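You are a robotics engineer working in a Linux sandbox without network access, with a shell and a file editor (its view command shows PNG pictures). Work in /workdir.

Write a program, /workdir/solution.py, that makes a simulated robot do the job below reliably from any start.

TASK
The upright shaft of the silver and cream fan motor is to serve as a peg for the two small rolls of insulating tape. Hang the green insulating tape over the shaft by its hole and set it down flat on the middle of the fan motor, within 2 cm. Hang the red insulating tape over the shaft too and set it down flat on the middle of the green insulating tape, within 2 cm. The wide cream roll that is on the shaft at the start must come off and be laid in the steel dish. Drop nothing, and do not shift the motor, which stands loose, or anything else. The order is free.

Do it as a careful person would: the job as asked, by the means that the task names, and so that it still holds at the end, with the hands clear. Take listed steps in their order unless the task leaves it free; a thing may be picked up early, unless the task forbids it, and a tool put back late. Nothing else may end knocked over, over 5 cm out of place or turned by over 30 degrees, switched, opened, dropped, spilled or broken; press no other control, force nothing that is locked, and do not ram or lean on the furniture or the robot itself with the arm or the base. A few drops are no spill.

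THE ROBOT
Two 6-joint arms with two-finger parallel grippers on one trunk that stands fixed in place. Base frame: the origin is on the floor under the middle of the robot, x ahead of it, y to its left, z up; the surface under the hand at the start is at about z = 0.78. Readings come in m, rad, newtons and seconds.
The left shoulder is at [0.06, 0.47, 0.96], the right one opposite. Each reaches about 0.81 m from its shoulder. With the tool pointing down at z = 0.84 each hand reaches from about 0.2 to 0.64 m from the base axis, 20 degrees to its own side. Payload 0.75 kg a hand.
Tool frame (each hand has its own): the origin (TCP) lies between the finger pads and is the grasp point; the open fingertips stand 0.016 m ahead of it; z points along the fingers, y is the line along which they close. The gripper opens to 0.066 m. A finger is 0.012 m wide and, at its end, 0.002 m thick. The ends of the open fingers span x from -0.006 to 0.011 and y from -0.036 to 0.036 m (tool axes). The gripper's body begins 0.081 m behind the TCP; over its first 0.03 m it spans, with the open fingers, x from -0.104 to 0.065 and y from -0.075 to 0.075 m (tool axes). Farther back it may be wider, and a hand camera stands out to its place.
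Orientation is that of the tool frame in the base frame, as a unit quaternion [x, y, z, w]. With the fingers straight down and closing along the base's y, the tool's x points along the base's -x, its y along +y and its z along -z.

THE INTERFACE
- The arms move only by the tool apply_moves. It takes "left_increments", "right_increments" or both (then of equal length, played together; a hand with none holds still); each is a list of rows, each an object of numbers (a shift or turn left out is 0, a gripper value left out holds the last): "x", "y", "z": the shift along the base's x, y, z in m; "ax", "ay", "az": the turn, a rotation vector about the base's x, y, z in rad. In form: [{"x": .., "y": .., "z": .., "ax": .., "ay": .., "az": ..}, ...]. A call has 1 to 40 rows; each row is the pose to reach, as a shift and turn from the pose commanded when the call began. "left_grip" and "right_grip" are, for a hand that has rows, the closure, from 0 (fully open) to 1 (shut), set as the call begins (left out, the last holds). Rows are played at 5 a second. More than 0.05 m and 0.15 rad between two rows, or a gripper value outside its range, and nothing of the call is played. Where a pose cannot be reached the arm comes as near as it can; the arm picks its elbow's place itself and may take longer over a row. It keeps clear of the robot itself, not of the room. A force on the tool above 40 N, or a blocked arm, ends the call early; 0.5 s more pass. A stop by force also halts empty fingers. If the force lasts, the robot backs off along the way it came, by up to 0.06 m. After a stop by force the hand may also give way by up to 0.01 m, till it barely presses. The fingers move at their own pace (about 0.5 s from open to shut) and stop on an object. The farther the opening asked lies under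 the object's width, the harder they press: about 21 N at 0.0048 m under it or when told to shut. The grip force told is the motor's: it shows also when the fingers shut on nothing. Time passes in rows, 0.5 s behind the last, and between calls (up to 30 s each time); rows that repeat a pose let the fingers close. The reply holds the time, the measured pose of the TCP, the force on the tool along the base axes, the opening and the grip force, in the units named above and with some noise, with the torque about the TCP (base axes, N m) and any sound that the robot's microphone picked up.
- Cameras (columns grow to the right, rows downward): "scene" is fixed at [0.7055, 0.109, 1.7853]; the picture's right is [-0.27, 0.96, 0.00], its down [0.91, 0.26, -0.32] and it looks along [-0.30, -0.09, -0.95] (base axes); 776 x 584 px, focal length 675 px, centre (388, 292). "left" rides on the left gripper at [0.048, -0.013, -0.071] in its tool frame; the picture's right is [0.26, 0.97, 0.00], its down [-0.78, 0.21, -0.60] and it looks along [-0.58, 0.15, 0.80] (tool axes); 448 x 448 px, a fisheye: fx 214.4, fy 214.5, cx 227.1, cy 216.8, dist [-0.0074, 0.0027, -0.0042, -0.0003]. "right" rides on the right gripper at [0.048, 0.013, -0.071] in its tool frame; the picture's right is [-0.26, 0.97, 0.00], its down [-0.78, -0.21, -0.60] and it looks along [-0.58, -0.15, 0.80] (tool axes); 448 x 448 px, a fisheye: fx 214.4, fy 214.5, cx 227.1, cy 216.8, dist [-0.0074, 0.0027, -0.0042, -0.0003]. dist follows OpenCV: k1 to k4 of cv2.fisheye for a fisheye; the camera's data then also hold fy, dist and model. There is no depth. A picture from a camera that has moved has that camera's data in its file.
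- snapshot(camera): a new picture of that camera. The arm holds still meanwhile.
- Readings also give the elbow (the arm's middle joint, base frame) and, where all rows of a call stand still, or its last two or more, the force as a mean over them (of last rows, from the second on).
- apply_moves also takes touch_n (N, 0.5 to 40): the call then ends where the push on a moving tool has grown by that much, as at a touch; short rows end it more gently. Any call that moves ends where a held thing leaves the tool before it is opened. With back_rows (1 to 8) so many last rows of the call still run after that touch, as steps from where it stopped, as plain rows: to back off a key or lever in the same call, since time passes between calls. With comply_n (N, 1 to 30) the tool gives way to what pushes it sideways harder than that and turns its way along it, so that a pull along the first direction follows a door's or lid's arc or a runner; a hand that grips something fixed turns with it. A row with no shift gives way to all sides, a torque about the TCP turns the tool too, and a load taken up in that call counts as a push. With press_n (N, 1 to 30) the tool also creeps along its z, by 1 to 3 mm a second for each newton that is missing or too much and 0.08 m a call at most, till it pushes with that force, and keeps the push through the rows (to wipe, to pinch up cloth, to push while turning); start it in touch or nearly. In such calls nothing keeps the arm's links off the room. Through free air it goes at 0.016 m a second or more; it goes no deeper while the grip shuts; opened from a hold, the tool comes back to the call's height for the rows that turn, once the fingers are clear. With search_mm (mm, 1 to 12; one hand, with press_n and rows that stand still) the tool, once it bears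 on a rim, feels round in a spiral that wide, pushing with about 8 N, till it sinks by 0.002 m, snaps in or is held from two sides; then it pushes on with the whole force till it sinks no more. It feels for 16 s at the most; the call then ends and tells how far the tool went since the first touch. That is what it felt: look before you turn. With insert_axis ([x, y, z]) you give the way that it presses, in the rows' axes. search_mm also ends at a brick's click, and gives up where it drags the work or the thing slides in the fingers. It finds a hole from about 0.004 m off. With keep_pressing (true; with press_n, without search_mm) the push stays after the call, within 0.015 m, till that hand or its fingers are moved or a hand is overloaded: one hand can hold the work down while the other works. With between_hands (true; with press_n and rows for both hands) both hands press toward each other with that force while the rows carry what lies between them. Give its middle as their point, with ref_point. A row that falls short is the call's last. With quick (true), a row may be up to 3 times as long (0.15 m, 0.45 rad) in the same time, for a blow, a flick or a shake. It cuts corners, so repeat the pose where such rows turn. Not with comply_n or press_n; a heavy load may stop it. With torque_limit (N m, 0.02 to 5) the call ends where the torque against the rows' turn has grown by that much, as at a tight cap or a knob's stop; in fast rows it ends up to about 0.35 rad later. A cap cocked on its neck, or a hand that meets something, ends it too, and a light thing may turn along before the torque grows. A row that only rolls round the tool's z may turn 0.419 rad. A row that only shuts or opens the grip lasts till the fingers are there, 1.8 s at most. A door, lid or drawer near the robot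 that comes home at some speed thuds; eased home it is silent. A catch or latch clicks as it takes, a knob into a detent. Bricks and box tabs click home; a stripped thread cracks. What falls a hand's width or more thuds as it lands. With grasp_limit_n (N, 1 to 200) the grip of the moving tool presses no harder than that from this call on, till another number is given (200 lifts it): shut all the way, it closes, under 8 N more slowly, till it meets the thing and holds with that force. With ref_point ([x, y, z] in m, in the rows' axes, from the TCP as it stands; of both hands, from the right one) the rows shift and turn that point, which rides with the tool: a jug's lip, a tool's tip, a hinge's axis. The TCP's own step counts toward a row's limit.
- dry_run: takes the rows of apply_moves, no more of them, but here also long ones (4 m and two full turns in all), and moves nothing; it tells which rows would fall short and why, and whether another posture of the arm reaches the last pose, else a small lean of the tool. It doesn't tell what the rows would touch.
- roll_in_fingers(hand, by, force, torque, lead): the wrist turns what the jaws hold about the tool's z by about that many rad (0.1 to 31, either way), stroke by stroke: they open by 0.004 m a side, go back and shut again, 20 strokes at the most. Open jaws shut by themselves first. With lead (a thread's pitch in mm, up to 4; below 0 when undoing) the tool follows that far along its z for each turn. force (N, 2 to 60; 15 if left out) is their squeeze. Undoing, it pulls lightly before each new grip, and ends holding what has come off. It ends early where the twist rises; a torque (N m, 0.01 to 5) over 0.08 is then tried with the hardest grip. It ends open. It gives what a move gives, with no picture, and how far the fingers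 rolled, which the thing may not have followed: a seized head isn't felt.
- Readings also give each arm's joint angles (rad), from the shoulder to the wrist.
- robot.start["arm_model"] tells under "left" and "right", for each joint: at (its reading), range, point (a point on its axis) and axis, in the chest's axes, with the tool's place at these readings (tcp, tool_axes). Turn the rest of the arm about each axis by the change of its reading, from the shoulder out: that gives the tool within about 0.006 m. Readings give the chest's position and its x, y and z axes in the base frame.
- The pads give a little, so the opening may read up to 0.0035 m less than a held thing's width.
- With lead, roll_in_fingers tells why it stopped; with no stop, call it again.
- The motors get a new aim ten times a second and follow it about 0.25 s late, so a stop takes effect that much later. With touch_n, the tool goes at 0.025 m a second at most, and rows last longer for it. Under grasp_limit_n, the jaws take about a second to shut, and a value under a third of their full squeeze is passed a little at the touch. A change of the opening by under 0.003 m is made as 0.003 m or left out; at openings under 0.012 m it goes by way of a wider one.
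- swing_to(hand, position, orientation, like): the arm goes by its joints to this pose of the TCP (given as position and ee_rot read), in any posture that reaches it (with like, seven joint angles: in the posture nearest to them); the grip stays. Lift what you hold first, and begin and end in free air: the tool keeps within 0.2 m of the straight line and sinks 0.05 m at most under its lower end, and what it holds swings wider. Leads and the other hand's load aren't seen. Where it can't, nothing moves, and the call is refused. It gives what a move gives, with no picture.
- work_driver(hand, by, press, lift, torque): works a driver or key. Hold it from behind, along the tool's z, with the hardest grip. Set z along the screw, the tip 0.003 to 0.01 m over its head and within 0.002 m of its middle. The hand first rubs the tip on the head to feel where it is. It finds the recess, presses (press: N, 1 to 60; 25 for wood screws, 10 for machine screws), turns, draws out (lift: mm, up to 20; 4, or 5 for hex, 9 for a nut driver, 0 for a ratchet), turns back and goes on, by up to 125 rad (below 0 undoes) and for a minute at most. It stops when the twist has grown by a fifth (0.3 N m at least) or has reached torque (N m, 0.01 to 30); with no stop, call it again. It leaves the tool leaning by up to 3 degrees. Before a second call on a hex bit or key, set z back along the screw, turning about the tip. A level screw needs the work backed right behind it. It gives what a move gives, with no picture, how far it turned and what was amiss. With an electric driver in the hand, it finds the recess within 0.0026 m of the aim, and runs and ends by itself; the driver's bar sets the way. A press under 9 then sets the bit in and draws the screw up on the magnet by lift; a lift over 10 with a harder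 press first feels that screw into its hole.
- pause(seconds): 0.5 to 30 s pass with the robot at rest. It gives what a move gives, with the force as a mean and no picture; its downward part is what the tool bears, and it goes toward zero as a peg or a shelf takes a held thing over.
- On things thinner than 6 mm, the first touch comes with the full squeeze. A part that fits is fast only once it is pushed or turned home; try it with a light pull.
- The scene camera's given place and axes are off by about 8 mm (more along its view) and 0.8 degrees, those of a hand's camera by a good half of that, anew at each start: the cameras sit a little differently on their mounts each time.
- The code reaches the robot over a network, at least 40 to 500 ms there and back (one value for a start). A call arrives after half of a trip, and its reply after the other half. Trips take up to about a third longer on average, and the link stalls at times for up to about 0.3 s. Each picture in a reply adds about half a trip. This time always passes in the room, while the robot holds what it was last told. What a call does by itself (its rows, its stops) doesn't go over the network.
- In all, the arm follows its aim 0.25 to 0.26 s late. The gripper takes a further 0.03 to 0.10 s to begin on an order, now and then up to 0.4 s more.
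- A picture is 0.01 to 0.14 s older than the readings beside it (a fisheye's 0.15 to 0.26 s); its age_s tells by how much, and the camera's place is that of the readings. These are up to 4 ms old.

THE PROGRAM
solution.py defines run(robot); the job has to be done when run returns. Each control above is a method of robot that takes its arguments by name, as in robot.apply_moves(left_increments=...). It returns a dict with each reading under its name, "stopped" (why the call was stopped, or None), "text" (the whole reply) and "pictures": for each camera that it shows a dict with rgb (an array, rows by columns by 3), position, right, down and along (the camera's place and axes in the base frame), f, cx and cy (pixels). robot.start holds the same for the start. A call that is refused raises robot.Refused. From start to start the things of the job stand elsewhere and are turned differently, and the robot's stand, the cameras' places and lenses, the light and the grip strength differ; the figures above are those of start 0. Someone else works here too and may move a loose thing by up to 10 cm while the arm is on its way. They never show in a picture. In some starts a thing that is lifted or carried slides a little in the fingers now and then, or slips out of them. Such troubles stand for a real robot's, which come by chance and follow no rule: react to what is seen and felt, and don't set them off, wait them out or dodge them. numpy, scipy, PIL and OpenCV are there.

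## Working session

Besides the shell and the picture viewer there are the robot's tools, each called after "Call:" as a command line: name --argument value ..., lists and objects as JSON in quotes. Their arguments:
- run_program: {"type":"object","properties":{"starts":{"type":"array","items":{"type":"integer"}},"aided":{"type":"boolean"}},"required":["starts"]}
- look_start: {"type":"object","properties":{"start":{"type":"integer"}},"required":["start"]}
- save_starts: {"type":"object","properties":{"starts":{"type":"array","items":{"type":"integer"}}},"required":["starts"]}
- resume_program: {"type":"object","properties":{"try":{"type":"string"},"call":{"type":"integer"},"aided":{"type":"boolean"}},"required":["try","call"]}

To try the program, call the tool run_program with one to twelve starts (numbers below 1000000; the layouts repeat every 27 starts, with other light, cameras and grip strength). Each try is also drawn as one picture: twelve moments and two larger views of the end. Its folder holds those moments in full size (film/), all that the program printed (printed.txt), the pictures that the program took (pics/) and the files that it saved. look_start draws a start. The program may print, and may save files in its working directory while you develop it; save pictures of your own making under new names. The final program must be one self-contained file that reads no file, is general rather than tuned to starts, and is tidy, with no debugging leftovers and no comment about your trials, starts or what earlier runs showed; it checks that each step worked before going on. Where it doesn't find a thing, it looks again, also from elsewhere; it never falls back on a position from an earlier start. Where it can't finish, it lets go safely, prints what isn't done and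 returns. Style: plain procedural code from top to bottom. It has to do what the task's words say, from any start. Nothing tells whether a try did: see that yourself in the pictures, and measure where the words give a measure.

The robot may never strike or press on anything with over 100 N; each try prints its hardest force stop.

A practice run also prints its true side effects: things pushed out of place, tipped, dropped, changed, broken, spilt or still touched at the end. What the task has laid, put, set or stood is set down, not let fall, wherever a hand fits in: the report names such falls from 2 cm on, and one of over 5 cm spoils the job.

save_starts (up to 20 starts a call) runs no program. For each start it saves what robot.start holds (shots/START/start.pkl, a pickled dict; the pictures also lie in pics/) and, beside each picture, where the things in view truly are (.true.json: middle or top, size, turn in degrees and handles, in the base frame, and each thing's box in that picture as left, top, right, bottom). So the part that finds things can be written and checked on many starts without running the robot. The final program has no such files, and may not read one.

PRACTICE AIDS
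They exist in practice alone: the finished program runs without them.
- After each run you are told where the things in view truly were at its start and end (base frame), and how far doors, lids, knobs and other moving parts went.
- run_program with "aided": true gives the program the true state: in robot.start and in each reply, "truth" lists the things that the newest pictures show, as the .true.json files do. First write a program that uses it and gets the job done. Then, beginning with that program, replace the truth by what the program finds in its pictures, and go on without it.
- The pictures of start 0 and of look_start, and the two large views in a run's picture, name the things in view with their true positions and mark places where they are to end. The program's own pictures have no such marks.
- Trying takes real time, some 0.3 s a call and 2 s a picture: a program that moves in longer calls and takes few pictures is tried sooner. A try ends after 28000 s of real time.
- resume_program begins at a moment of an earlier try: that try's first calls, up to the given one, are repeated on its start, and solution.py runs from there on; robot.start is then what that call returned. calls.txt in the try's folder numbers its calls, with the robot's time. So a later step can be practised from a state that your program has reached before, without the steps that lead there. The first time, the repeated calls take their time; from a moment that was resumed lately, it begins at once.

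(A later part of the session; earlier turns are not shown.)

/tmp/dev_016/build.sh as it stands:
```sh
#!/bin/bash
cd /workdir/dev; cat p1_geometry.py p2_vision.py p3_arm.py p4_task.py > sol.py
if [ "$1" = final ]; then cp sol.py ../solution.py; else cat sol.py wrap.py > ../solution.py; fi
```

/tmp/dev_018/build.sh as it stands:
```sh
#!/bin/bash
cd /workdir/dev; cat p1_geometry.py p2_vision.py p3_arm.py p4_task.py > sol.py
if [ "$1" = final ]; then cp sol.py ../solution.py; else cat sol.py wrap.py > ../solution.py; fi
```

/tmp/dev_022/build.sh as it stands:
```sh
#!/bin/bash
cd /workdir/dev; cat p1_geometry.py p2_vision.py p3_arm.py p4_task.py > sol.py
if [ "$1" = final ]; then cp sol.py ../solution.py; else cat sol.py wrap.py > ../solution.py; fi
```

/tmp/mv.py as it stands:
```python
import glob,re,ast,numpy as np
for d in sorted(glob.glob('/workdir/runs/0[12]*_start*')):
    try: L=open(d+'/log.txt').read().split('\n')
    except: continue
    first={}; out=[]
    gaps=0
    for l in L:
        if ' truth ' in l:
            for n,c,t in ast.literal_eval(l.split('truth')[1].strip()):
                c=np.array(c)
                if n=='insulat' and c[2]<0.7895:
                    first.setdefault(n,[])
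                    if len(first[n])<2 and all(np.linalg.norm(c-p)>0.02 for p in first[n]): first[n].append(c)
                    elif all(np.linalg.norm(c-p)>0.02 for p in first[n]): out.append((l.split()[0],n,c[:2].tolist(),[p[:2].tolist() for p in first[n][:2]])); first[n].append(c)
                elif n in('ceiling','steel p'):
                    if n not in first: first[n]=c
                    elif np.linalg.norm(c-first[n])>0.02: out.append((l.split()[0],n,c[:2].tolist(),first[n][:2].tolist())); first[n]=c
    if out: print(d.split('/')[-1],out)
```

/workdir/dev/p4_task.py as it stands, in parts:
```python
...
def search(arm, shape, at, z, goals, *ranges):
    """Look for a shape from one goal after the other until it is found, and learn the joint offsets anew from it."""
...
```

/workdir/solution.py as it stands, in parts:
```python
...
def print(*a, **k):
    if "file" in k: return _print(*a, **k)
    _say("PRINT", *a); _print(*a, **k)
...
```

```bash
cd /workdir; python dev/summ.py 024 | cut -c1-300; for s in 52 47; do grep EASED runs/024_start$s/log.txt | awk '{print $1":"$4}' | uniq | tr '\n' ' '; echo; done; dev/build.sh; python -c "import ast;ast.parse(open('solution.py').read())"; awk 'length>120{print FILENAME": "FNR": "length}' dev/p*.py
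```

```text
024_start47 138 calls l36/0 r52/0 r52/0 | low hc0.51#13 | slides 
024_start52 132 calls l36/0 r52/0 r52/0 | low hc0.56#16 hf0.53#57 | slides 
64:8 69:6 69:4 71:4 71:2 75:2 111:8 113:8 113:4 115:4 115:2 117:2 
65:8 69:8 71:8 71:4 73:6 73:2 80:2 83:2 111:8 114:10 117:10 117:8 119:6 121:4 125:4 125:2 129:2 
dev/p4_task.py: 157: 121
```

Call:
run_program --starts '[81,82,83,84,85,86,87,88,89,90,91,92]' --aided true

```text
start 81: the program ran to its end; ended at 184 s after 143 calls; force stops 0; side effects: none; picture: runs/025_start81/film.png
truly, at the start (base frame, m): masking tape middle [0.45, 0.05, 0.864], turned -90.0 degrees; screw dish top [0.621, 0.303, 0.796], turned 114.0 degrees; insulating tape middle [0.425, -0.264, 0.789], turned -132.0 degrees; ceiling fan motor middle [0.45, 0.05, 0.821], turned -90.0 degrees; insulating tape middle [0.5, -0.122, 0.789], turned -178.0 degrees; fan motor shaft middle [0.45, 0.05, 0.911], turned to -0.0 degrees (shut 0.0, open 360.0); steel parts dish middle [0.621, 0.303, 0.803], turned 114.0 degrees
truly, at the end (base frame, m): masking tape middle [0.62, 0.3, 0.808], turned -70.0 degrees; screw dish top [0.621, 0.303, 0.796], turned 114.0 degrees; insulating tape middle [0.451, 0.052, 0.872], turned -108.0 degrees; ceiling fan motor middle [0.45, 0.05, 0.821], turned -90.0 degrees; insulating tape middle [0.451, 0.052, 0.891], turned -164.0 degrees; test socket switch middle [0.623, -0.723, 0.834], turned to -9.0 degrees (shut -9.0, open 9.0); steel parts dish middle [0.621, 0.303, 0.803], turned 114.0 degrees; router supply switch middle [0.623, -0.785, 0.834], turned to -9.0 degrees (shut -9.0, open 9.0)
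truly, parts that move: fan motor shaft turns from 0 (shut) to 360 (open) degrees: -0 at the start, -0 to -0 on the way, 0 at the end; test socket switch turns from -9 (shut) to 9 (open) degrees: -9 at the start, -9 to -9 on the way, -9 at the end; router supply switch turns from -9 (shut) to 9 (open) degrees: -9 at the start, -9 to -9 on the way, -9 at the end; steel terminal screw turns from 0 (shut) to 1080 (open) degrees: 0 at the start, 0 to 0 on the way, 0 at the end; brass terminal screw turns from 0 (shut) to 1080 (open) degrees: 360 at the start, 360 to 360 on the way, 360 at the end; bit case lid turns from 0 (shut) to 165 (open) degrees: -0 at the start, -0 to -0 on the way, -0 at the end; large fibre router front antenna turns from 4 (shut) to 95 (open) degrees: 4.4 at the start, 4.4 to 4.4 on the way, 4.4 at the end; pliers handle turns from 0 (shut) to 32 (open) degrees: 0 at the start, 0 to 0 on the way, 0 at the end
Done: the cream roll lies in the dish, the green tape on the motor and the red tape on the green one.

start 82: the program ran to its end; ended at 200 s after 150 calls; force stops 0; side effects: none; picture: runs/025_start82/film.png
truly, at the start (base frame, m): masking tape middle [0.45, 0.05, 0.864], turned -90.0 degrees; screw dish top [0.594, 0.331, 0.796], turned -174.0 degrees; insulating tape middle [0.309, -0.15, 0.789], turned 72.0 degrees; ceiling fan motor middle [0.45, 0.05, 0.821], turned -90.0 degrees; insulating tape middle [0.504, -0.106, 0.789], turned -89.0 degrees; fan motor shaft middle [0.45, 0.05, 0.911], turned to -0.0 degrees (shut 0.0, open 360.0); steel parts dish middle [0.594, 0.331, 0.803], turned -174.0 degrees
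truly, at the end (base frame, m): masking tape middle [0.591, 0.33, 0.808], turned -64.0 degrees; screw dish top [0.594, 0.331, 0.796], turned -174.0 degrees; insulating tape middle [0.452, 0.051, 0.872], turned -2.0 degrees; ceiling fan motor middle [0.45, 0.05, 0.821], turned -90.0 degrees; insulating tape middle [0.452, 0.051, 0.891], turned -76.0 degrees; steel parts dish middle [0.594, 0.331, 0.803], turned -174.0 degrees; test socket switch middle [0.623, -0.723, 0.834], turned to -9.0 degrees (shut -9.0, open 9.0)
truly, parts that move: fan motor shaft turns from 0 (shut) to 360 (open) degrees: -0 at the start, -0 to -0 on the way, -0 at the end; test socket switch turns from -9 (shut) to 9 (open) degrees: -9 at the start, -9 to -9 on the way, -9 at the end; steel terminal screw turns from 0 (shut) to 1080 (open) degrees: 0 at the start, 0 to 0 on the way, 0 at the end; brass terminal screw turns from 0 (shut) to 1080 (open) degrees: 360 at the start, 360 to 360 on the way, 360 at the end; bit case lid turns from 0 (shut) to 165 (open) degrees: -0 at the start, -0 to -0 on the way, -0 at the end; large fibre router front antenna turns from 4 (shut) to 95 (open) degrees: 4.4 at the start, 4.4 to 4.4 on the way, 4.4 at the end; pliers handle turns from 0 (shut) to 32 (open) degrees: 0 at the start, 0 to 0 on the way, 0 at the end
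Done: the cream roll lies in the dish, the green tape on the motor and the red tape on the green one.

start 83: the program ran to its end; ended at 216 s after 130 calls; force stops 0; side effects: none; picture: runs/025_start83/film.png
truly, at the start (base frame, m): masking tape middle [0.45, 0.05, 0.864], turned -90.0 degrees; screw dish top [0.595, 0.276, 0.796], turned 79.0 degrees; insulating tape middle [0.312, -0.182, 0.789], turned -92.0 degrees; ceiling fan motor middle [0.45, 0.05, 0.821], turned -90.0 degrees; insulating tape middle [0.498, -0.158, 0.789], turned -103.0 degrees; fan motor shaft middle [0.45, 0.05, 0.911], turned to -0.0 degrees (shut 0.0, open 360.0); steel parts dish middle [0.595, 0.276, 0.803], turned 79.0 degrees
truly, at the end (base frame, m): masking tape middle [0.594, 0.275, 0.808], turned -72.0 degrees; screw dish top [0.595, 0.276, 0.796], turned 79.0 degrees; insulating tape middle [0.452, 0.051, 0.872], turned -141.0 degrees; ceiling fan motor middle [0.45, 0.05, 0.821], turned -90.0 degrees; insulating tape middle [0.451, 0.052, 0.891], turned -85.0 degrees; test socket switch middle [0.623, -0.723, 0.834], turned to -9.0 degrees (shut -9.0, open 9.0); steel parts dish middle [0.595, 0.276, 0.803], turned 79.0 degrees; router supply switch middle [0.623, -0.785, 0.834], turned to -9.0 degrees (shut -9.0, open 9.0)
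truly, parts that move: fan motor shaft turns from 0 (shut) to 360 (open) degrees: -0 at the start, -0 to -0 on the way, 0 at the end; test socket switch turns from -9 (shut) to 9 (open) degrees: -9 at the start, -9 to -9 on the way, -9 at the end; steel terminal screw turns from 0 (shut) to 1080 (open) degrees: 0 at the start, 0 to 0 on the way, 0 at the end; brass terminal screw turns from 0 (shut) to 1080 (open) degrees: 360 at the start, 360 to 360 on the way, 360 at the end; bit case lid turns from 0 (shut) to 165 (open) degrees: -0 at the start, -0 to -0 on the way, -0 at the end; large fibre router front antenna turns from 4 (shut) to 95 (open) degrees: 4.4 at the start, 4.4 to 4.4 on the way, 4.4 at the end; pliers handle turns from 0 (shut) to 32 (open) degrees: 0 at the start, 0 to 0 on the way, 0 at the end; router supply switch turns from -9 (shut) to 9 (open) degrees: -9 at the start, -9 to -9 on the way, -9 at the end
Done: the cream roll lies in the dish, the green tape on the motor and the red tape on the green one.

start 84: the program ran to its end; ended at 199 s after 135 calls; force stops 0; side effects: none; picture: runs/025_start84/film.png
truly, at the start (base frame, m): masking tape middle [0.45, 0.05, 0.864], turned -90.0 degrees; screw dish top [0.628, 0.331, 0.796], turned 112.0 degrees; insulating tape middle [0.368, -0.218, 0.789], turned 92.0 degrees; ceiling fan motor middle [0.45, 0.05, 0.821], turned -90.0 degrees; insulating tape middle [0.471, -0.124, 0.789], turned -46.0 degrees; fan motor shaft middle [0.45, 0.05, 0.911], turned to -0.0 degrees (shut 0.0, open 360.0); steel parts dish middle [0.628, 0.331, 0.803], turned 112.0 degrees
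truly, at the end (base frame, m): masking tape middle [0.629, 0.331, 0.808], turned -68.0 degrees; screw dish top [0.628, 0.331, 0.796], turned 112.0 degrees; insulating tape middle [0.451, 0.051, 0.872], turned 80.0 degrees; ceiling fan motor middle [0.45, 0.05, 0.821], turned -90.0 degrees; insulating tape middle [0.451, 0.051, 0.891], turned -27.0 degrees; test socket switch middle [0.623, -0.723, 0.834], turned to -9.0 degrees (shut -9.0, open 9.0); steel parts dish middle [0.628, 0.331, 0.803], turned 112.0 degrees
truly, parts that move: fan motor shaft turns from 0 (shut) to 360 (open) degrees: -0 at the start, -0 to -0 on the way, -0 at the end; test socket switch turns from -9 (shut) to 9 (open) degrees: -9 at the start, -9 to -9 on the way, -9 at the end; steel terminal screw turns from 0 (shut) to 1080 (open) degrees: 0 at the start, 0 to 0 on the way, 0 at the end; brass terminal screw turns from 0 (shut) to 1080 (open) degrees: 360 at the start, 360 to 360 on the way, 360 at the end; bit case lid turns from 0 (shut) to 165 (open) degrees: -0 at the start, -0 to -0 on the way, -0 at the end; large fibre router front antenna turns from 4 (shut) to 95 (open) degrees: 4.4 at the start, 4.4 to 4.4 on the way, 4.4 at the end
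Done: the cream roll lies in the dish, the green tape on the motor and the red tape on the green one.

start 85: the program ran to its end; ended at 200 s after 147 calls; force stops 0; side effects: none; picture: runs/025_start85/film.png
truly, at the start (base frame, m): masking tape middle [0.4, 0.05, 0.864], turned -90.0 degrees; screw dish top [0.554, 0.325, 0.796], turned -140.0 degrees; insulating tape middle [0.365, -0.246, 0.789], turned 31.0 degrees; ceiling fan motor middle [0.4, 0.05, 0.821], turned -90.0 degrees; insulating tape middle [0.453, -0.088, 0.789], turned -163.0 degrees; fan motor shaft middle [0.4, 0.05, 0.911], turned to -0.0 degrees (shut 0.0, open 360.0); steel parts dish middle [0.554, 0.325, 0.803], turned -140.0 degrees
truly, at the end (base frame, m): masking tape middle [0.551, 0.322, 0.808], turned -63.0 degrees; screw dish top [0.554, 0.325, 0.796], turned -140.0 degrees; insulating tape middle [0.402, 0.051, 0.872], turned -15.0 degrees; ceiling fan motor middle [0.4, 0.05, 0.821], turned -90.0 degrees; insulating tape middle [0.402, 0.052, 0.891], turned -154.0 degrees; test socket switch middle [0.573, -0.723, 0.834], turned to -9.0 degrees (shut -9.0, open 9.0); steel parts dish middle [0.554, 0.325, 0.803], turned -140.0 degrees; router supply switch middle [0.573, -0.785, 0.834], turned to -9.0 degrees (shut -9.0, open 9.0)
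truly, parts that move: fan motor shaft turns from 0 (shut) to 360 (open) degrees: -0 at the start, -0 to -0 on the way, 0 at the end; test socket switch turns from -9 (shut) to 9 (open) degrees: -9 at the start, -9 to -9 on the way, -9 at the end; router supply switch turns from -9 (shut) to 9 (open) degrees: -9 at the start, -9 to -9 on the way, -9 at the end; steel terminal screw turns from 0 (shut) to 1080 (open) degrees: 0 at the start, 0 to 0 on the way, 0 at the end; brass terminal screw turns from 0 (shut) to 1080 (open) degrees: 360 at the start, 360 to 360 on the way, 360 at the end; bit case lid turns from 0 (shut) to 165 (open) degrees: -0 at the start, -0 to -0 on the way, -0 at the end; large fibre router front antenna turns from 4 (shut) to 95 (open) degrees: 4.4 at the start, 4.4 to 4.4 on the way, 4.4 at the end; pliers handle turns from 0 (shut) to 32 (open) degrees: 0 at the start, 0 to 0 on the way, 0 at the end
Starting the step afresh, because the green tape is no longer where it was.
Done: the cream roll lies in the dish, the green tape on the motor and the red tape on the green one.

start 86: the program ran to its end; ended at 250 s after 196 calls; force stops 0; side effects: none; picture: runs/025_start86/film.png
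truly, at the start (base frame, m): masking tape middle [0.5, 0.05, 0.864], turned -90.0 degrees; screw dish top [0.639, 0.34, 0.796], turned -88.0 degrees; insulating tape middle [0.426, -0.237, 0.789], turned -163.0 degrees; ceiling fan motor middle [0.5, 0.05, 0.821], turned -90.0 degrees; insulating tape middle [0.543, -0.088, 0.789], turned -118.0 degrees; fan motor shaft middle [0.5, 0.05, 0.911], turned to -0.0 degrees (shut 0.0, open 360.0)
truly, at the end (base frame, m): masking tape middle [0.638, 0.338, 0.808], turned -96.0 degrees; screw dish top [0.639, 0.34, 0.796], turned -88.0 degrees; insulating tape middle [0.502, 0.052, 0.872], turned -173.0 degrees; ceiling fan motor middle [0.5, 0.05, 0.821], turned -90.0 degrees; insulating tape middle [0.502, 0.052, 0.891], turned -114.0 degrees; steel parts dish middle [0.639, 0.34, 0.803], turned -88.0 degrees; test socket switch middle [0.673, -0.723, 0.834], turned to -9.0 degrees (shut -9.0, open 9.0)
truly, parts that move: fan motor shaft turns from 0 (shut) to 360 (open) degrees: -0 at the start, -0 to -0 on the way, -0 at the end; test socket switch turns from -9 (shut) to 9 (open) degrees: -9 at the start, -9 to -9 on the way, -9 at the end; steel terminal screw turns from 0 (shut) to 1080 (open) degrees: 0 at the start, 0 to 0 on the way, 0 at the end; brass terminal screw turns from 0 (shut) to 1080 (open) degrees: 360 at the start, 360 to 360 on the way, 360 at the end; bit case lid turns from 0 (shut) to 165 (open) degrees: -0 at the start, -0 to -0 on the way, -0 at the end; large fibre router front antenna turns from 4 (shut) to 95 (open) degrees: 4.4 at the start, 4.4 to 4.4 on the way, 4.4 at the end; pliers handle turns from 0 (shut) to 32 (open) degrees: 0 at the start, 0 to 0 on the way, 0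 at the end
Starting the step afresh, because the arm was stopped in row 7 (left hand): the held thing left the tool; the commanded pose is now the measured one.
Starting the step afresh, because the arm was stopped in row 9 (left hand): the held thing left the tool; the commanded pose is now the measured one.
Done: the cream roll lies in the dish, the green tape on the motor and the red tape on the green one.

start 87: the program ran to its end; ended at 288 s after 150 calls; force stops 0; side effects: none; picture: runs/025_start87/film.png
truly, at the start (base frame, m): masking tape middle [0.45, 0.1, 0.864], turned -90.0 degrees; screw dish top [0.602, 0.376, 0.796], turned 39.0 degrees; insulating tape middle [0.328, -0.064, 0.789], turned -95.0 degrees; ceiling fan motor middle [0.45, 0.1, 0.821], turned -90.0 degrees; insulating tape middle [0.495, -0.043, 0.789], turned 71.0 degrees; fan motor shaft middle [0.45, 0.1, 0.911], turned to -0.0 degrees (shut 0.0, open 360.0)
truly, at the end (base frame, m): masking tape middle [0.6, 0.376, 0.808], turned -65.0 degrees; screw dish top [0.602, 0.377, 0.796], turned 39.0 degrees; insulating tape middle [0.451, 0.101, 0.872], turned -110.0 degrees; ceiling fan motor middle [0.45, 0.1, 0.821], turned -90.0 degrees; insulating tape middle [0.451, 0.1, 0.891], turned 80.0 degrees; steel parts dish middle [0.602, 0.377, 0.803], turned 39.0 degrees; test socket switch middle [0.623, -0.673, 0.834], turned to -9.0 degrees (shut -9.0, open 9.0); router supply switch middle [0.623, -0.735, 0.834], turned to -9.0 degrees (shut -9.0, open 9.0)
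truly, parts that move: fan motor shaft turns from 0 (shut) to 360 (open) degrees: -0 at the start, -0 to -0 on the way, 0 at the end; test socket switch turns from -9 (shut) to 9 (open) degrees: -9 at the start, -9 to -9 on the way, -9 at the end; router supply switch turns from -9 (shut) to 9 (open) degrees: -9 at the start, -9 to -9 on the way, -9 at the end; steel terminal screw turns from 0 (shut) to 1080 (open) degrees: 0 at the start, 0 to 0 on the way, 0 at the end; brass terminal screw turns from 0 (shut) to 1080 (open) degrees: 360 at the start, 360 to 360 on the way, 360 at the end; bit case lid turns from 0 (shut) to 165 (open) degrees: -0 at the start, -0 to -0 on the way, -0 at the end; large fibre router front antenna turns from 4 (shut) to 95 (open) degrees: 4.4 at the start, 4.4 to 4.4 on the way, 4.4 at the end; pliers handle turns from 0 (shut) to 32 (open) degrees: 0 at the start, 0 to 0 on the way, 0 at the end
Starting the step afresh, because the green tape is no longer where it was.
Done: the cream roll lies in the dish, the green tape on the motor and the red tape on the green one.

start 88: the program ran to its end; ended at 280 s after 155 calls; force stops 0; side effects: none; picture: runs/025_start88/film.png
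truly, at the start (base frame, m): masking tape middle [0.45, 0.1, 0.864], turned -90.0 degrees; screw dish top [0.632, 0.413, 0.796], turned -27.0 degrees; insulating tape middle [0.347, -0.116, 0.789], turned -131.0 degrees; ceiling fan motor middle [0.45, 0.1, 0.821], turned -90.0 degrees; insulating tape middle [0.497, -0.082, 0.789], turned 52.0 degrees; fan motor shaft middle [0.45, 0.1, 0.911], turned to -0.0 degrees (shut 0.0, open 360.0); steel parts dish middle [0.632, 0.413, 0.803], turned -27.0 degrees
truly, at the end (base frame, m): masking tape middle [0.631, 0.411, 0.808], turned -62.0 degrees; screw dish top [0.632, 0.413, 0.796], turned -27.0 degrees; insulating tape middle [0.449, 0.102, 0.872], turned -104.0 degrees; ceiling fan motor middle [0.45, 0.1, 0.821], turned -90.0 degrees; insulating tape middle [0.451, 0.101, 0.891], turned 66.0 degrees; test socket switch middle [0.623, -0.673, 0.834], turned to -9.0 degrees (shut -9.0, open 9.0); steel parts dish middle [0.632, 0.413, 0.803], turned -27.0 degrees; router supply switch middle [0.623, -0.735, 0.834], turned to -9.0 degrees (shut -9.0, open 9.0)
truly, parts that move: fan motor shaft turns from 0 (shut) to 360 (open) degrees: -0 at the start, -0 to -0 on the way, 0 at the end; test socket switch turns from -9 (shut) to 9 (open) degrees: -9 at the start, -9 to -9 on the way, -9 at the end; router supply switch turns from -9 (shut) to 9 (open) degrees: -9 at the start, -9 to -9 on the way, -9 at the end; steel terminal screw turns from 0 (shut) to 1080 (open) degrees: 0 at the start, 0 to 0 on the way, 0 at the end; brass terminal screw turns from 0 (shut) to 1080 (open) degrees: 360 at the start, 360 to 360 on the way, 360 at the end; bit case lid turns from 0 (shut) to 165 (open) degrees: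 -0 at the start, -0 to -0 on the way, -0 at the end; large fibre router front antenna turns from 4 (shut) to 95 (open) degrees: 4.4 at the start, 4.4 to 4.4 on the way, 4.4 at the end; pliers handle turns from 0 (shut) to 32 (open) degrees: 0 at the start, 0 to 0 on the way, 0 at the end
Starting the step afresh, because the green tape is no longer where it was.
Done: the cream roll lies in the dish, the green tape on the motor and the red tape on the green one.

start 89: the program ran to its end; ended at 194 s after 129 calls; force stops 0; side effects: none; picture: runs/025_start89/film.png
truly, at the start (base frame, m): masking tape middle [0.45, 0.05, 0.864], turned -90.0 degrees; screw dish top [0.593, 0.239, 0.796], turned -76.0 degrees; insulating tape middle [0.375, -0.136, 0.789], turned -57.0 degrees; ceiling fan motor middle [0.45, 0.05, 0.821], turned -90.0 degrees; insulating tape middle [0.485, -0.079, 0.789], turned 86.0 degrees; fan motor shaft middle [0.45, 0.05, 0.911], turned to -0.0 degrees (shut 0.0, open 360.0); steel parts dish middle [0.593, 0.239, 0.803], turned -76.0 degrees
truly, at the end (base frame, m): masking tape middle [0.591, 0.238, 0.808], turned -76.0 degrees; screw dish top [0.593, 0.239, 0.796], turned -76.0 degrees; insulating tape middle [0.451, 0.052, 0.872], turned -50.0 degrees; ceiling fan motor middle [0.45, 0.05, 0.821], turned -90.0 degrees; insulating tape middle [0.451, 0.05, 0.891], turned 105.0 degrees; test socket switch middle [0.623, -0.723, 0.834], turned to -9.0 degrees (shut -9.0, open 9.0)
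truly, parts that move: fan motor shaft turns from 0 (shut) to 360 (open) degrees: -0 at the start, -0 to -0 on the way, -0 at the end; test socket switch turns from -9 (shut) to 9 (open) degrees: -9 at the start, -9 to -9 on the way, -9 at the end; steel terminal screw turns from 0 (shut) to 1080 (open) degrees: 0 at the start, 0 to 0 on the way, 0 at the end; brass terminal screw turns from 0 (shut) to 1080 (open) degrees: 360 at the start, 360 to 360 on the way, 360 at the end; bit case lid turns from 0 (shut) to 165 (open) degrees: -0 at the start, -0 to -0 on the way, -0 at the end; iron thermostat dial turns from 0 (shut) to 240 (open) degrees: 0 at the start, 0 to 0 on the way, 0 at the end; large fibre router front antenna turns from 4 (shut) to 95 (open) degrees: 4.4 at the start, 4.4 to 4.4 on the way, 4.4 at the end
Starting the step afresh, because the red tape is no longer where it was.
Done: the cream roll lies in the dish, the green tape on the motor and the red tape on the green one.

start 90: the program ran to its end; ended at 174 s after 138 calls; force stops 0; side effects: none; picture: runs/025_start90/film.png
truly, at the start (base frame, m): masking tape middle [0.45, 0.05, 0.864], turned -90.0 degrees; screw dish top [0.628, 0.303, 0.796], turned -62.0 degrees; insulating tape middle [0.341, -0.175, 0.789], turned -83.0 degrees; ceiling fan motor middle [0.45, 0.05, 0.821], turned -90.0 degrees; insulating tape middle [0.505, -0.095, 0.789], turned -14.0 degrees; fan motor shaft middle [0.45, 0.05, 0.911], turned to -0.0 degrees (shut 0.0, open 360.0); steel parts dish middle [0.628, 0.303, 0.803], turned -62.0 degrees
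truly, at the end (base frame, m): masking tape middle [0.627, 0.302, 0.808], turned -66.0 degrees; screw dish top [0.628, 0.303, 0.796], turned -62.0 degrees; insulating tape middle [0.45, 0.051, 0.872], turned -112.0 degrees; ceiling fan motor middle [0.45, 0.05, 0.821], turned -90.0 degrees; insulating tape middle [0.45, 0.051, 0.891], turned -1.0 degrees; test socket switch middle [0.623, -0.723, 0.834], turned to -9.0 degrees (shut -9.0, open 9.0); steel parts dish middle [0.628, 0.303, 0.803], turned -62.0 degrees
truly, parts that move: fan motor shaft turns from 0 (shut) to 360 (open) degrees: -0 at the start, -0 to -0 on the way, -0 at the end; test socket switch turns from -9 (shut) to 9 (open) degrees: -9 at the start, -9 to -9 on the way, -9 at the end; steel terminal screw turns from 0 (shut) to 1080 (open) degrees: 0 at the start, 0 to 0 on the way, 0 at the end; brass terminal screw turns from 0 (shut) to 1080 (open) degrees: 360 at the start, 360 to 360 on the way, 360 at the end; skirt's neutral contact slides from 0 (shut) to 2 (open) mm: -0 at the start, -0 to -0 on the way, -0 at the end; bit case lid turns from 0 (shut) to 165 (open) degrees: -0 at the start, -0 to -0 on the way, -0 at the end; large fibre router front antenna turns from 4 (shut) to 95 (open) degrees: 4.4 at the start, 4.4 to 4.4 on the way, 4.4 at the end; pliers handle turns from 0 (shut) to 32 (open) degrees: 0 at the start, 0 to 0 on the way, 0 at the end
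Done: the cream roll lies in the dish, the green tape on the motor and the red tape on the green one.

start 91: the program ran to its end; ended at 183 s after 143 calls; force stops 0; side effects: none; picture: runs/025_start91/film.png
truly, at the start (base frame, m): masking tape middle [0.45, 0.0, 0.864], turned -90.0 degrees; screw dish top [0.605, 0.223, 0.796], turned 50.0 degrees; insulating tape middle [0.384, -0.31, 0.789], turned 87.0 degrees; ceiling fan motor middle [0.45, 0.0, 0.821], turned -90.0 degrees; insulating tape middle [0.486, -0.134, 0.789], turned -7.0 degrees; fan motor shaft middle [0.45, 0.0, 0.911], turned to -0.0 degrees (shut 0.0, open 360.0); steel parts dish middle [0.605, 0.223, 0.803], turned 50.0 degrees
truly, at the end (base frame, m): masking tape middle [0.605, 0.222, 0.808], turned -72.0 degrees; screw dish top [0.605, 0.223, 0.796], turned 50.0 degrees; insulating tape middle [0.45, 0.001, 0.872], turned 118.0 degrees; ceiling fan motor middle [0.45, 0.0, 0.821], turned -90.0 degrees; insulating tape middle [0.451, 0.001, 0.891], turned 4.0 degrees
truly, parts that move: fan motor shaft turns from 0 (shut) to 360 (open) degrees: -0 at the start, -0 to -0 on the way, 0 at the end; steel terminal screw turns from 0 (shut) to 1080 (open) degrees: 0 at the start, 0 to 0 on the way, 0 at the end; brass terminal screw turns from 0 (shut) to 1080 (open) degrees: 360 at the start, 360 to 360 on the way, 360 at the end; bit case lid turns from 0 (shut) to 165 (open) degrees: -0 at the start, -0 to -0 on the way, -0 at the end; large fibre router front antenna turns from 4 (shut) to 95 (open) degrees: 4.4 at the start, 4.4 to 4.4 on the way, 4.4 at the end
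Done: the cream roll lies in the dish, the green tape on the motor and the red tape on the green one.

start 92: the program ran to its end; ended at 324 s after 173 calls; force stops 0; side effects: none; picture: runs/025_start92/film.png
truly, at the start (base frame, m): masking tape middle [0.45, 0.05, 0.864], turned -90.0 degrees; screw dish top [0.618, 0.354, 0.796], turned 74.0 degrees; insulating tape middle [0.375, -0.148, 0.789], turned 170.0 degrees; ceiling fan motor middle [0.45, 0.05, 0.821], turned -90.0 degrees; insulating tape middle [0.489, -0.091, 0.789], turned -13.0 degrees; fan motor shaft middle [0.45, 0.05, 0.911], turned to -0.0 degrees (shut 0.0, open 360.0); steel parts dish middle [0.618, 0.354, 0.803], turned 74.0 degrees
truly, at the end (base frame, m): masking tape middle [0.618, 0.354, 0.808], turned -65.0 degrees; screw dish top [0.618, 0.354, 0.796], turned 74.0 degrees; insulating tape middle [0.451, 0.051, 0.872], turned 132.0 degrees; ceiling fan motor middle [0.45, 0.05, 0.821], turned -90.0 degrees; insulating tape middle [0.452, 0.051, 0.891], turned -7.0 degrees; test socket switch middle [0.623, -0.723, 0.834], turned to -9.0 degrees (shut -9.0, open 9.0); steel parts dish middle [0.618, 0.354, 0.803], turned 74.0 degrees; router supply switch middle [0.623, -0.785, 0.834], turned to -9.0 degrees (shut -9.0, open 9.0)
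truly, parts that move: fan motor shaft turns from 0 (shut) to 360 (open) degrees: -0 at the start, -0 to -0 on the way, 0 at the end; test socket switch turns from -9 (shut) to 9 (open) degrees: -9 at the start, -9 to -9 on the way, -9 at the end; router supply switch turns from -9 (shut) to 9 (open) degrees: -9 at the start, -9 to -9 on the way, -9 at the end; steel terminal screw turns from 0 (shut) to 1080 (open) degrees: 0 at the start, 0 to 0 on the way, 0 at the end; brass terminal screw turns from 0 (shut) to 1080 (open) degrees: 360 at the start, 360 to 360 on the way, 360 at the end; bit case lid turns from 0 (shut) to 165 (open) degrees: -0 at the start, -0 to -0 on the way, -0 at the end; large fibre router front antenna turns from 4 (shut) to 95 (open) degrees: 4.4 at the start, 4.4 to 4.4 on the way, 4.4 at the end; pliers handle turns from 0 (shut) to 32 (open) degrees: 0 at the start, 0 to 0 on the way, 0 at the end
Starting the step afresh, because the green tape is no longer where it was.
Starting the step afresh, because the arm was stopped in row 4 (right hand): the held thing left the tool; the commanded pose is now the measured one.
Done: the cream roll lies in the dish, the green tape on the motor and the red tape on the green one.
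```

```bash
cd /workdir; python dev/summ.py 025 | cut -c1-260; python /tmp/mv.py | grep ^025; grep "truth\|PRINT" runs/025_start92/log.txt | awk '$1>=50' | cut -c1-150 | head -24; sed -n 157p dev/p4_task.py
```

```text
025_start81 143 calls l36/0 r40/0 r40/0 | low hc0.52#32 hf0.55#68 | slides 
025_start82 150 calls l36/0 r36/90 r36/0 | low hr0.56#73 | slides 
025_start83 130 calls l36/0 r36/70 r40/0 | low sf0.51#68 ss0.60#51 | slides 
025_start84 135 calls l36/0 r36/35 r36/0 | low hc0.55#24 hg0.55#60 hr0.56#91 | slides 
025_start85 147 calls l36/0 r32/0 r36/50 [59 A: the green tape is no longer where it was.] r36/90 r36/0 | low hc0.52#38 hf0.52#89 hg0.57#88 hr0.56#103 | slides 
025_start86 196 calls l36/0 [28 A: the arm was stopped in row 7 (left hand): the held thing left the t] l36/0 [51 A: the arm was stopped in row 9 (left hand): the held thing left the t] l36/0 r44/35 r44/0 | low hc0.50#21 hg0.54#109 hr0.54#141 | slides 
025_start87 150 calls l36/0 r52/50 [57 A: the green tape is no longer where it was.] r52/35 r52/0 | low hc0.54#16 hg0.53#64 | slides 
025_start88 155 calls l36/0 r48/35 [57 A: the green tape is no longer where it was.] r48/0 r48/0 | low hc0.60#36 hf0.57#90 hg0.52#69 | slides 
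025_start89 129 calls l36/0 r36/0 r40/0 [89 A: the red tape is no longer where it was.] r40/0 | low hg0.51#64 | slides 
025_start90 138 calls l36/0 r40/50 r40/0 | low  | slides 
025_start91 143 calls l36/0 r32/0 r40/0 | low hc0.55#24 | slides 
025_start92 173 calls l36/0 r40/35 [58 A: the green tape is no longer where it was.] r40/35 r40/0 [125 A: the arm was stopped in row 4 (right hand): the held thing left the ] r40/0 | low hc0.57#33 hr0.55#6 | slides 
025_start85 [('59', 'insulat', [0.308, -0.258], [[0.365, -0.246], [0.453, -0.088]])]
025_start87 [('57', 'insulat', [0.368, -0.142], [[0.328, -0.064], [0.495, -0.043]])]
025_start88 [('57', 'insulat', [0.416, -0.074], [[0.347, -0.116], [0.497, -0.082]])]
025_start89 [('89', 'insulat', [0.417, -0.149], [[0.375, -0.136], [0.485, -0.079]])]
025_start92 [('58', 'insulat', [0.363, -0.051], [[0.375, -0.148], [0.489, -0.091]])]
  58  111.8   truth [('insulat', (0.363, -0.051, 0.789), 0)]
  58  111.8 PRINT Starting the step afresh, because the green tape is no longer where it was.
  78  156.1   truth [('insulat', (0.364, -0.049, 0.79), 1)]
  80  158.5   truth [('insulat', (0.365, -0.05, 0.829), 0)]
  82  162.7   truth [('insulat', (0.362, -0.047, 0.994), 1)]
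  84  165.8   truth [('insulat', (0.364, -0.049, 0.994), 2)]
  86  168.8   truth [('insulat', (0.433, 0.035, 0.99), 0)]
  88  171.3   truth [('insulat', (0.45, 0.048, 0.986), 0)]
  90  173.9   truth [('insulat', (0.449, 0.05, 0.944), 0)]
  92  176.6   truth [('insulat', (0.449, 0.051, 0.903), 1)]
  94  181.3   truth [('insulat', (0.451, 0.051, 0.88), 1)]
  96  183.4   truth [('insulat', (0.451, 0.05, 0.873), 1)]
 100  189.6   truth [('insulat', (0.451, 0.051, 0.872), 0)]
 122  232.9   truth [('insulat', (0.488, -0.088, 0.79), 0)]
 124  235.6   truth [('insulat', (0.484, -0.083, 0.79), 0)]
 125  238.7 PRINT Starting the step afresh, because the arm was stopped in row 4 (right hand): the held thing left the tool; the commanded pose is now
 128  244.2   truth [('insulat', (0.485, -0.088, 0.789), 0)]
 148  284.6   truth [('insulat', (0.484, -0.085, 0.789), 0)]
 150  287.3   truth [('insulat', (0.48, -0.08, 0.79), 1)]
 152  289.6   truth [('insulat', (0.482, -0.082, 0.83), 1)]
 154  293.8   truth [('insulat', (0.485, -0.085, 0.99), 1)]
 156  296.8   truth [('insulat', (0.449, 0.026, 0.997), 1)]
 158  299.4   truth [('insulat', (0.452, 0.052, 0.988), 0)]
 160  302.1   truth [('insulat', (0.449, 0.052, 0.947), 0)]
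    """The goal; where the arm is too short for it, with the fingers leaning farther forward, by most degrees at most."""
```

```bash
cd /workdir; python - <<'EOF'
def sub(p, a, b):
    s=open(p).read(); assert s.count(a)==1, (p,a); open(p,'w').write(s.replace(a,b))
sub('dev/p4_task.py','''"""The goal; where the arm is too short for it, with the fingers leaning farther forward, by most degrees at most."""''','''"""The goal, with the fingers leaning up to so many degrees farther forward where the arm is too short for it."""''')
EOF
dev/build.sh final; python - <<'EOF'
import ast,re
s=open('/workdir/solution.py').read(); t=ast.parse(s)
defs=[n.name for n in t.body if isinstance(n,(ast.FunctionDef,ast.ClassDef))]
consts=[x.id for n in t.body if isinstance(n,ast.Assign) for tg in n.targets for x in ast.walk(tg) if isinstance(x,ast.Name)]
used=[n.id for n in ast.walk(t) if isinstance(n,ast.Name) and isinstance(n.ctx,ast.Load)]
print('unused',[d for d in defs+consts if d not in used], 'dups',[d for d in set(defs) if defs.count(d)>1])
print(len(s.split('\n')),'lines; max',max(map(len,s.split('\n'))))
print([l for l in s.split('\n') if re.search(r'truth|open\(|pickle|trial|debug|start \d',l)])
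EOF
cp solution.py /tmp/final_v1.py
```

```text
unused ['turn_onto', 'run'] dups []
1058 lines; max 119
[]
```

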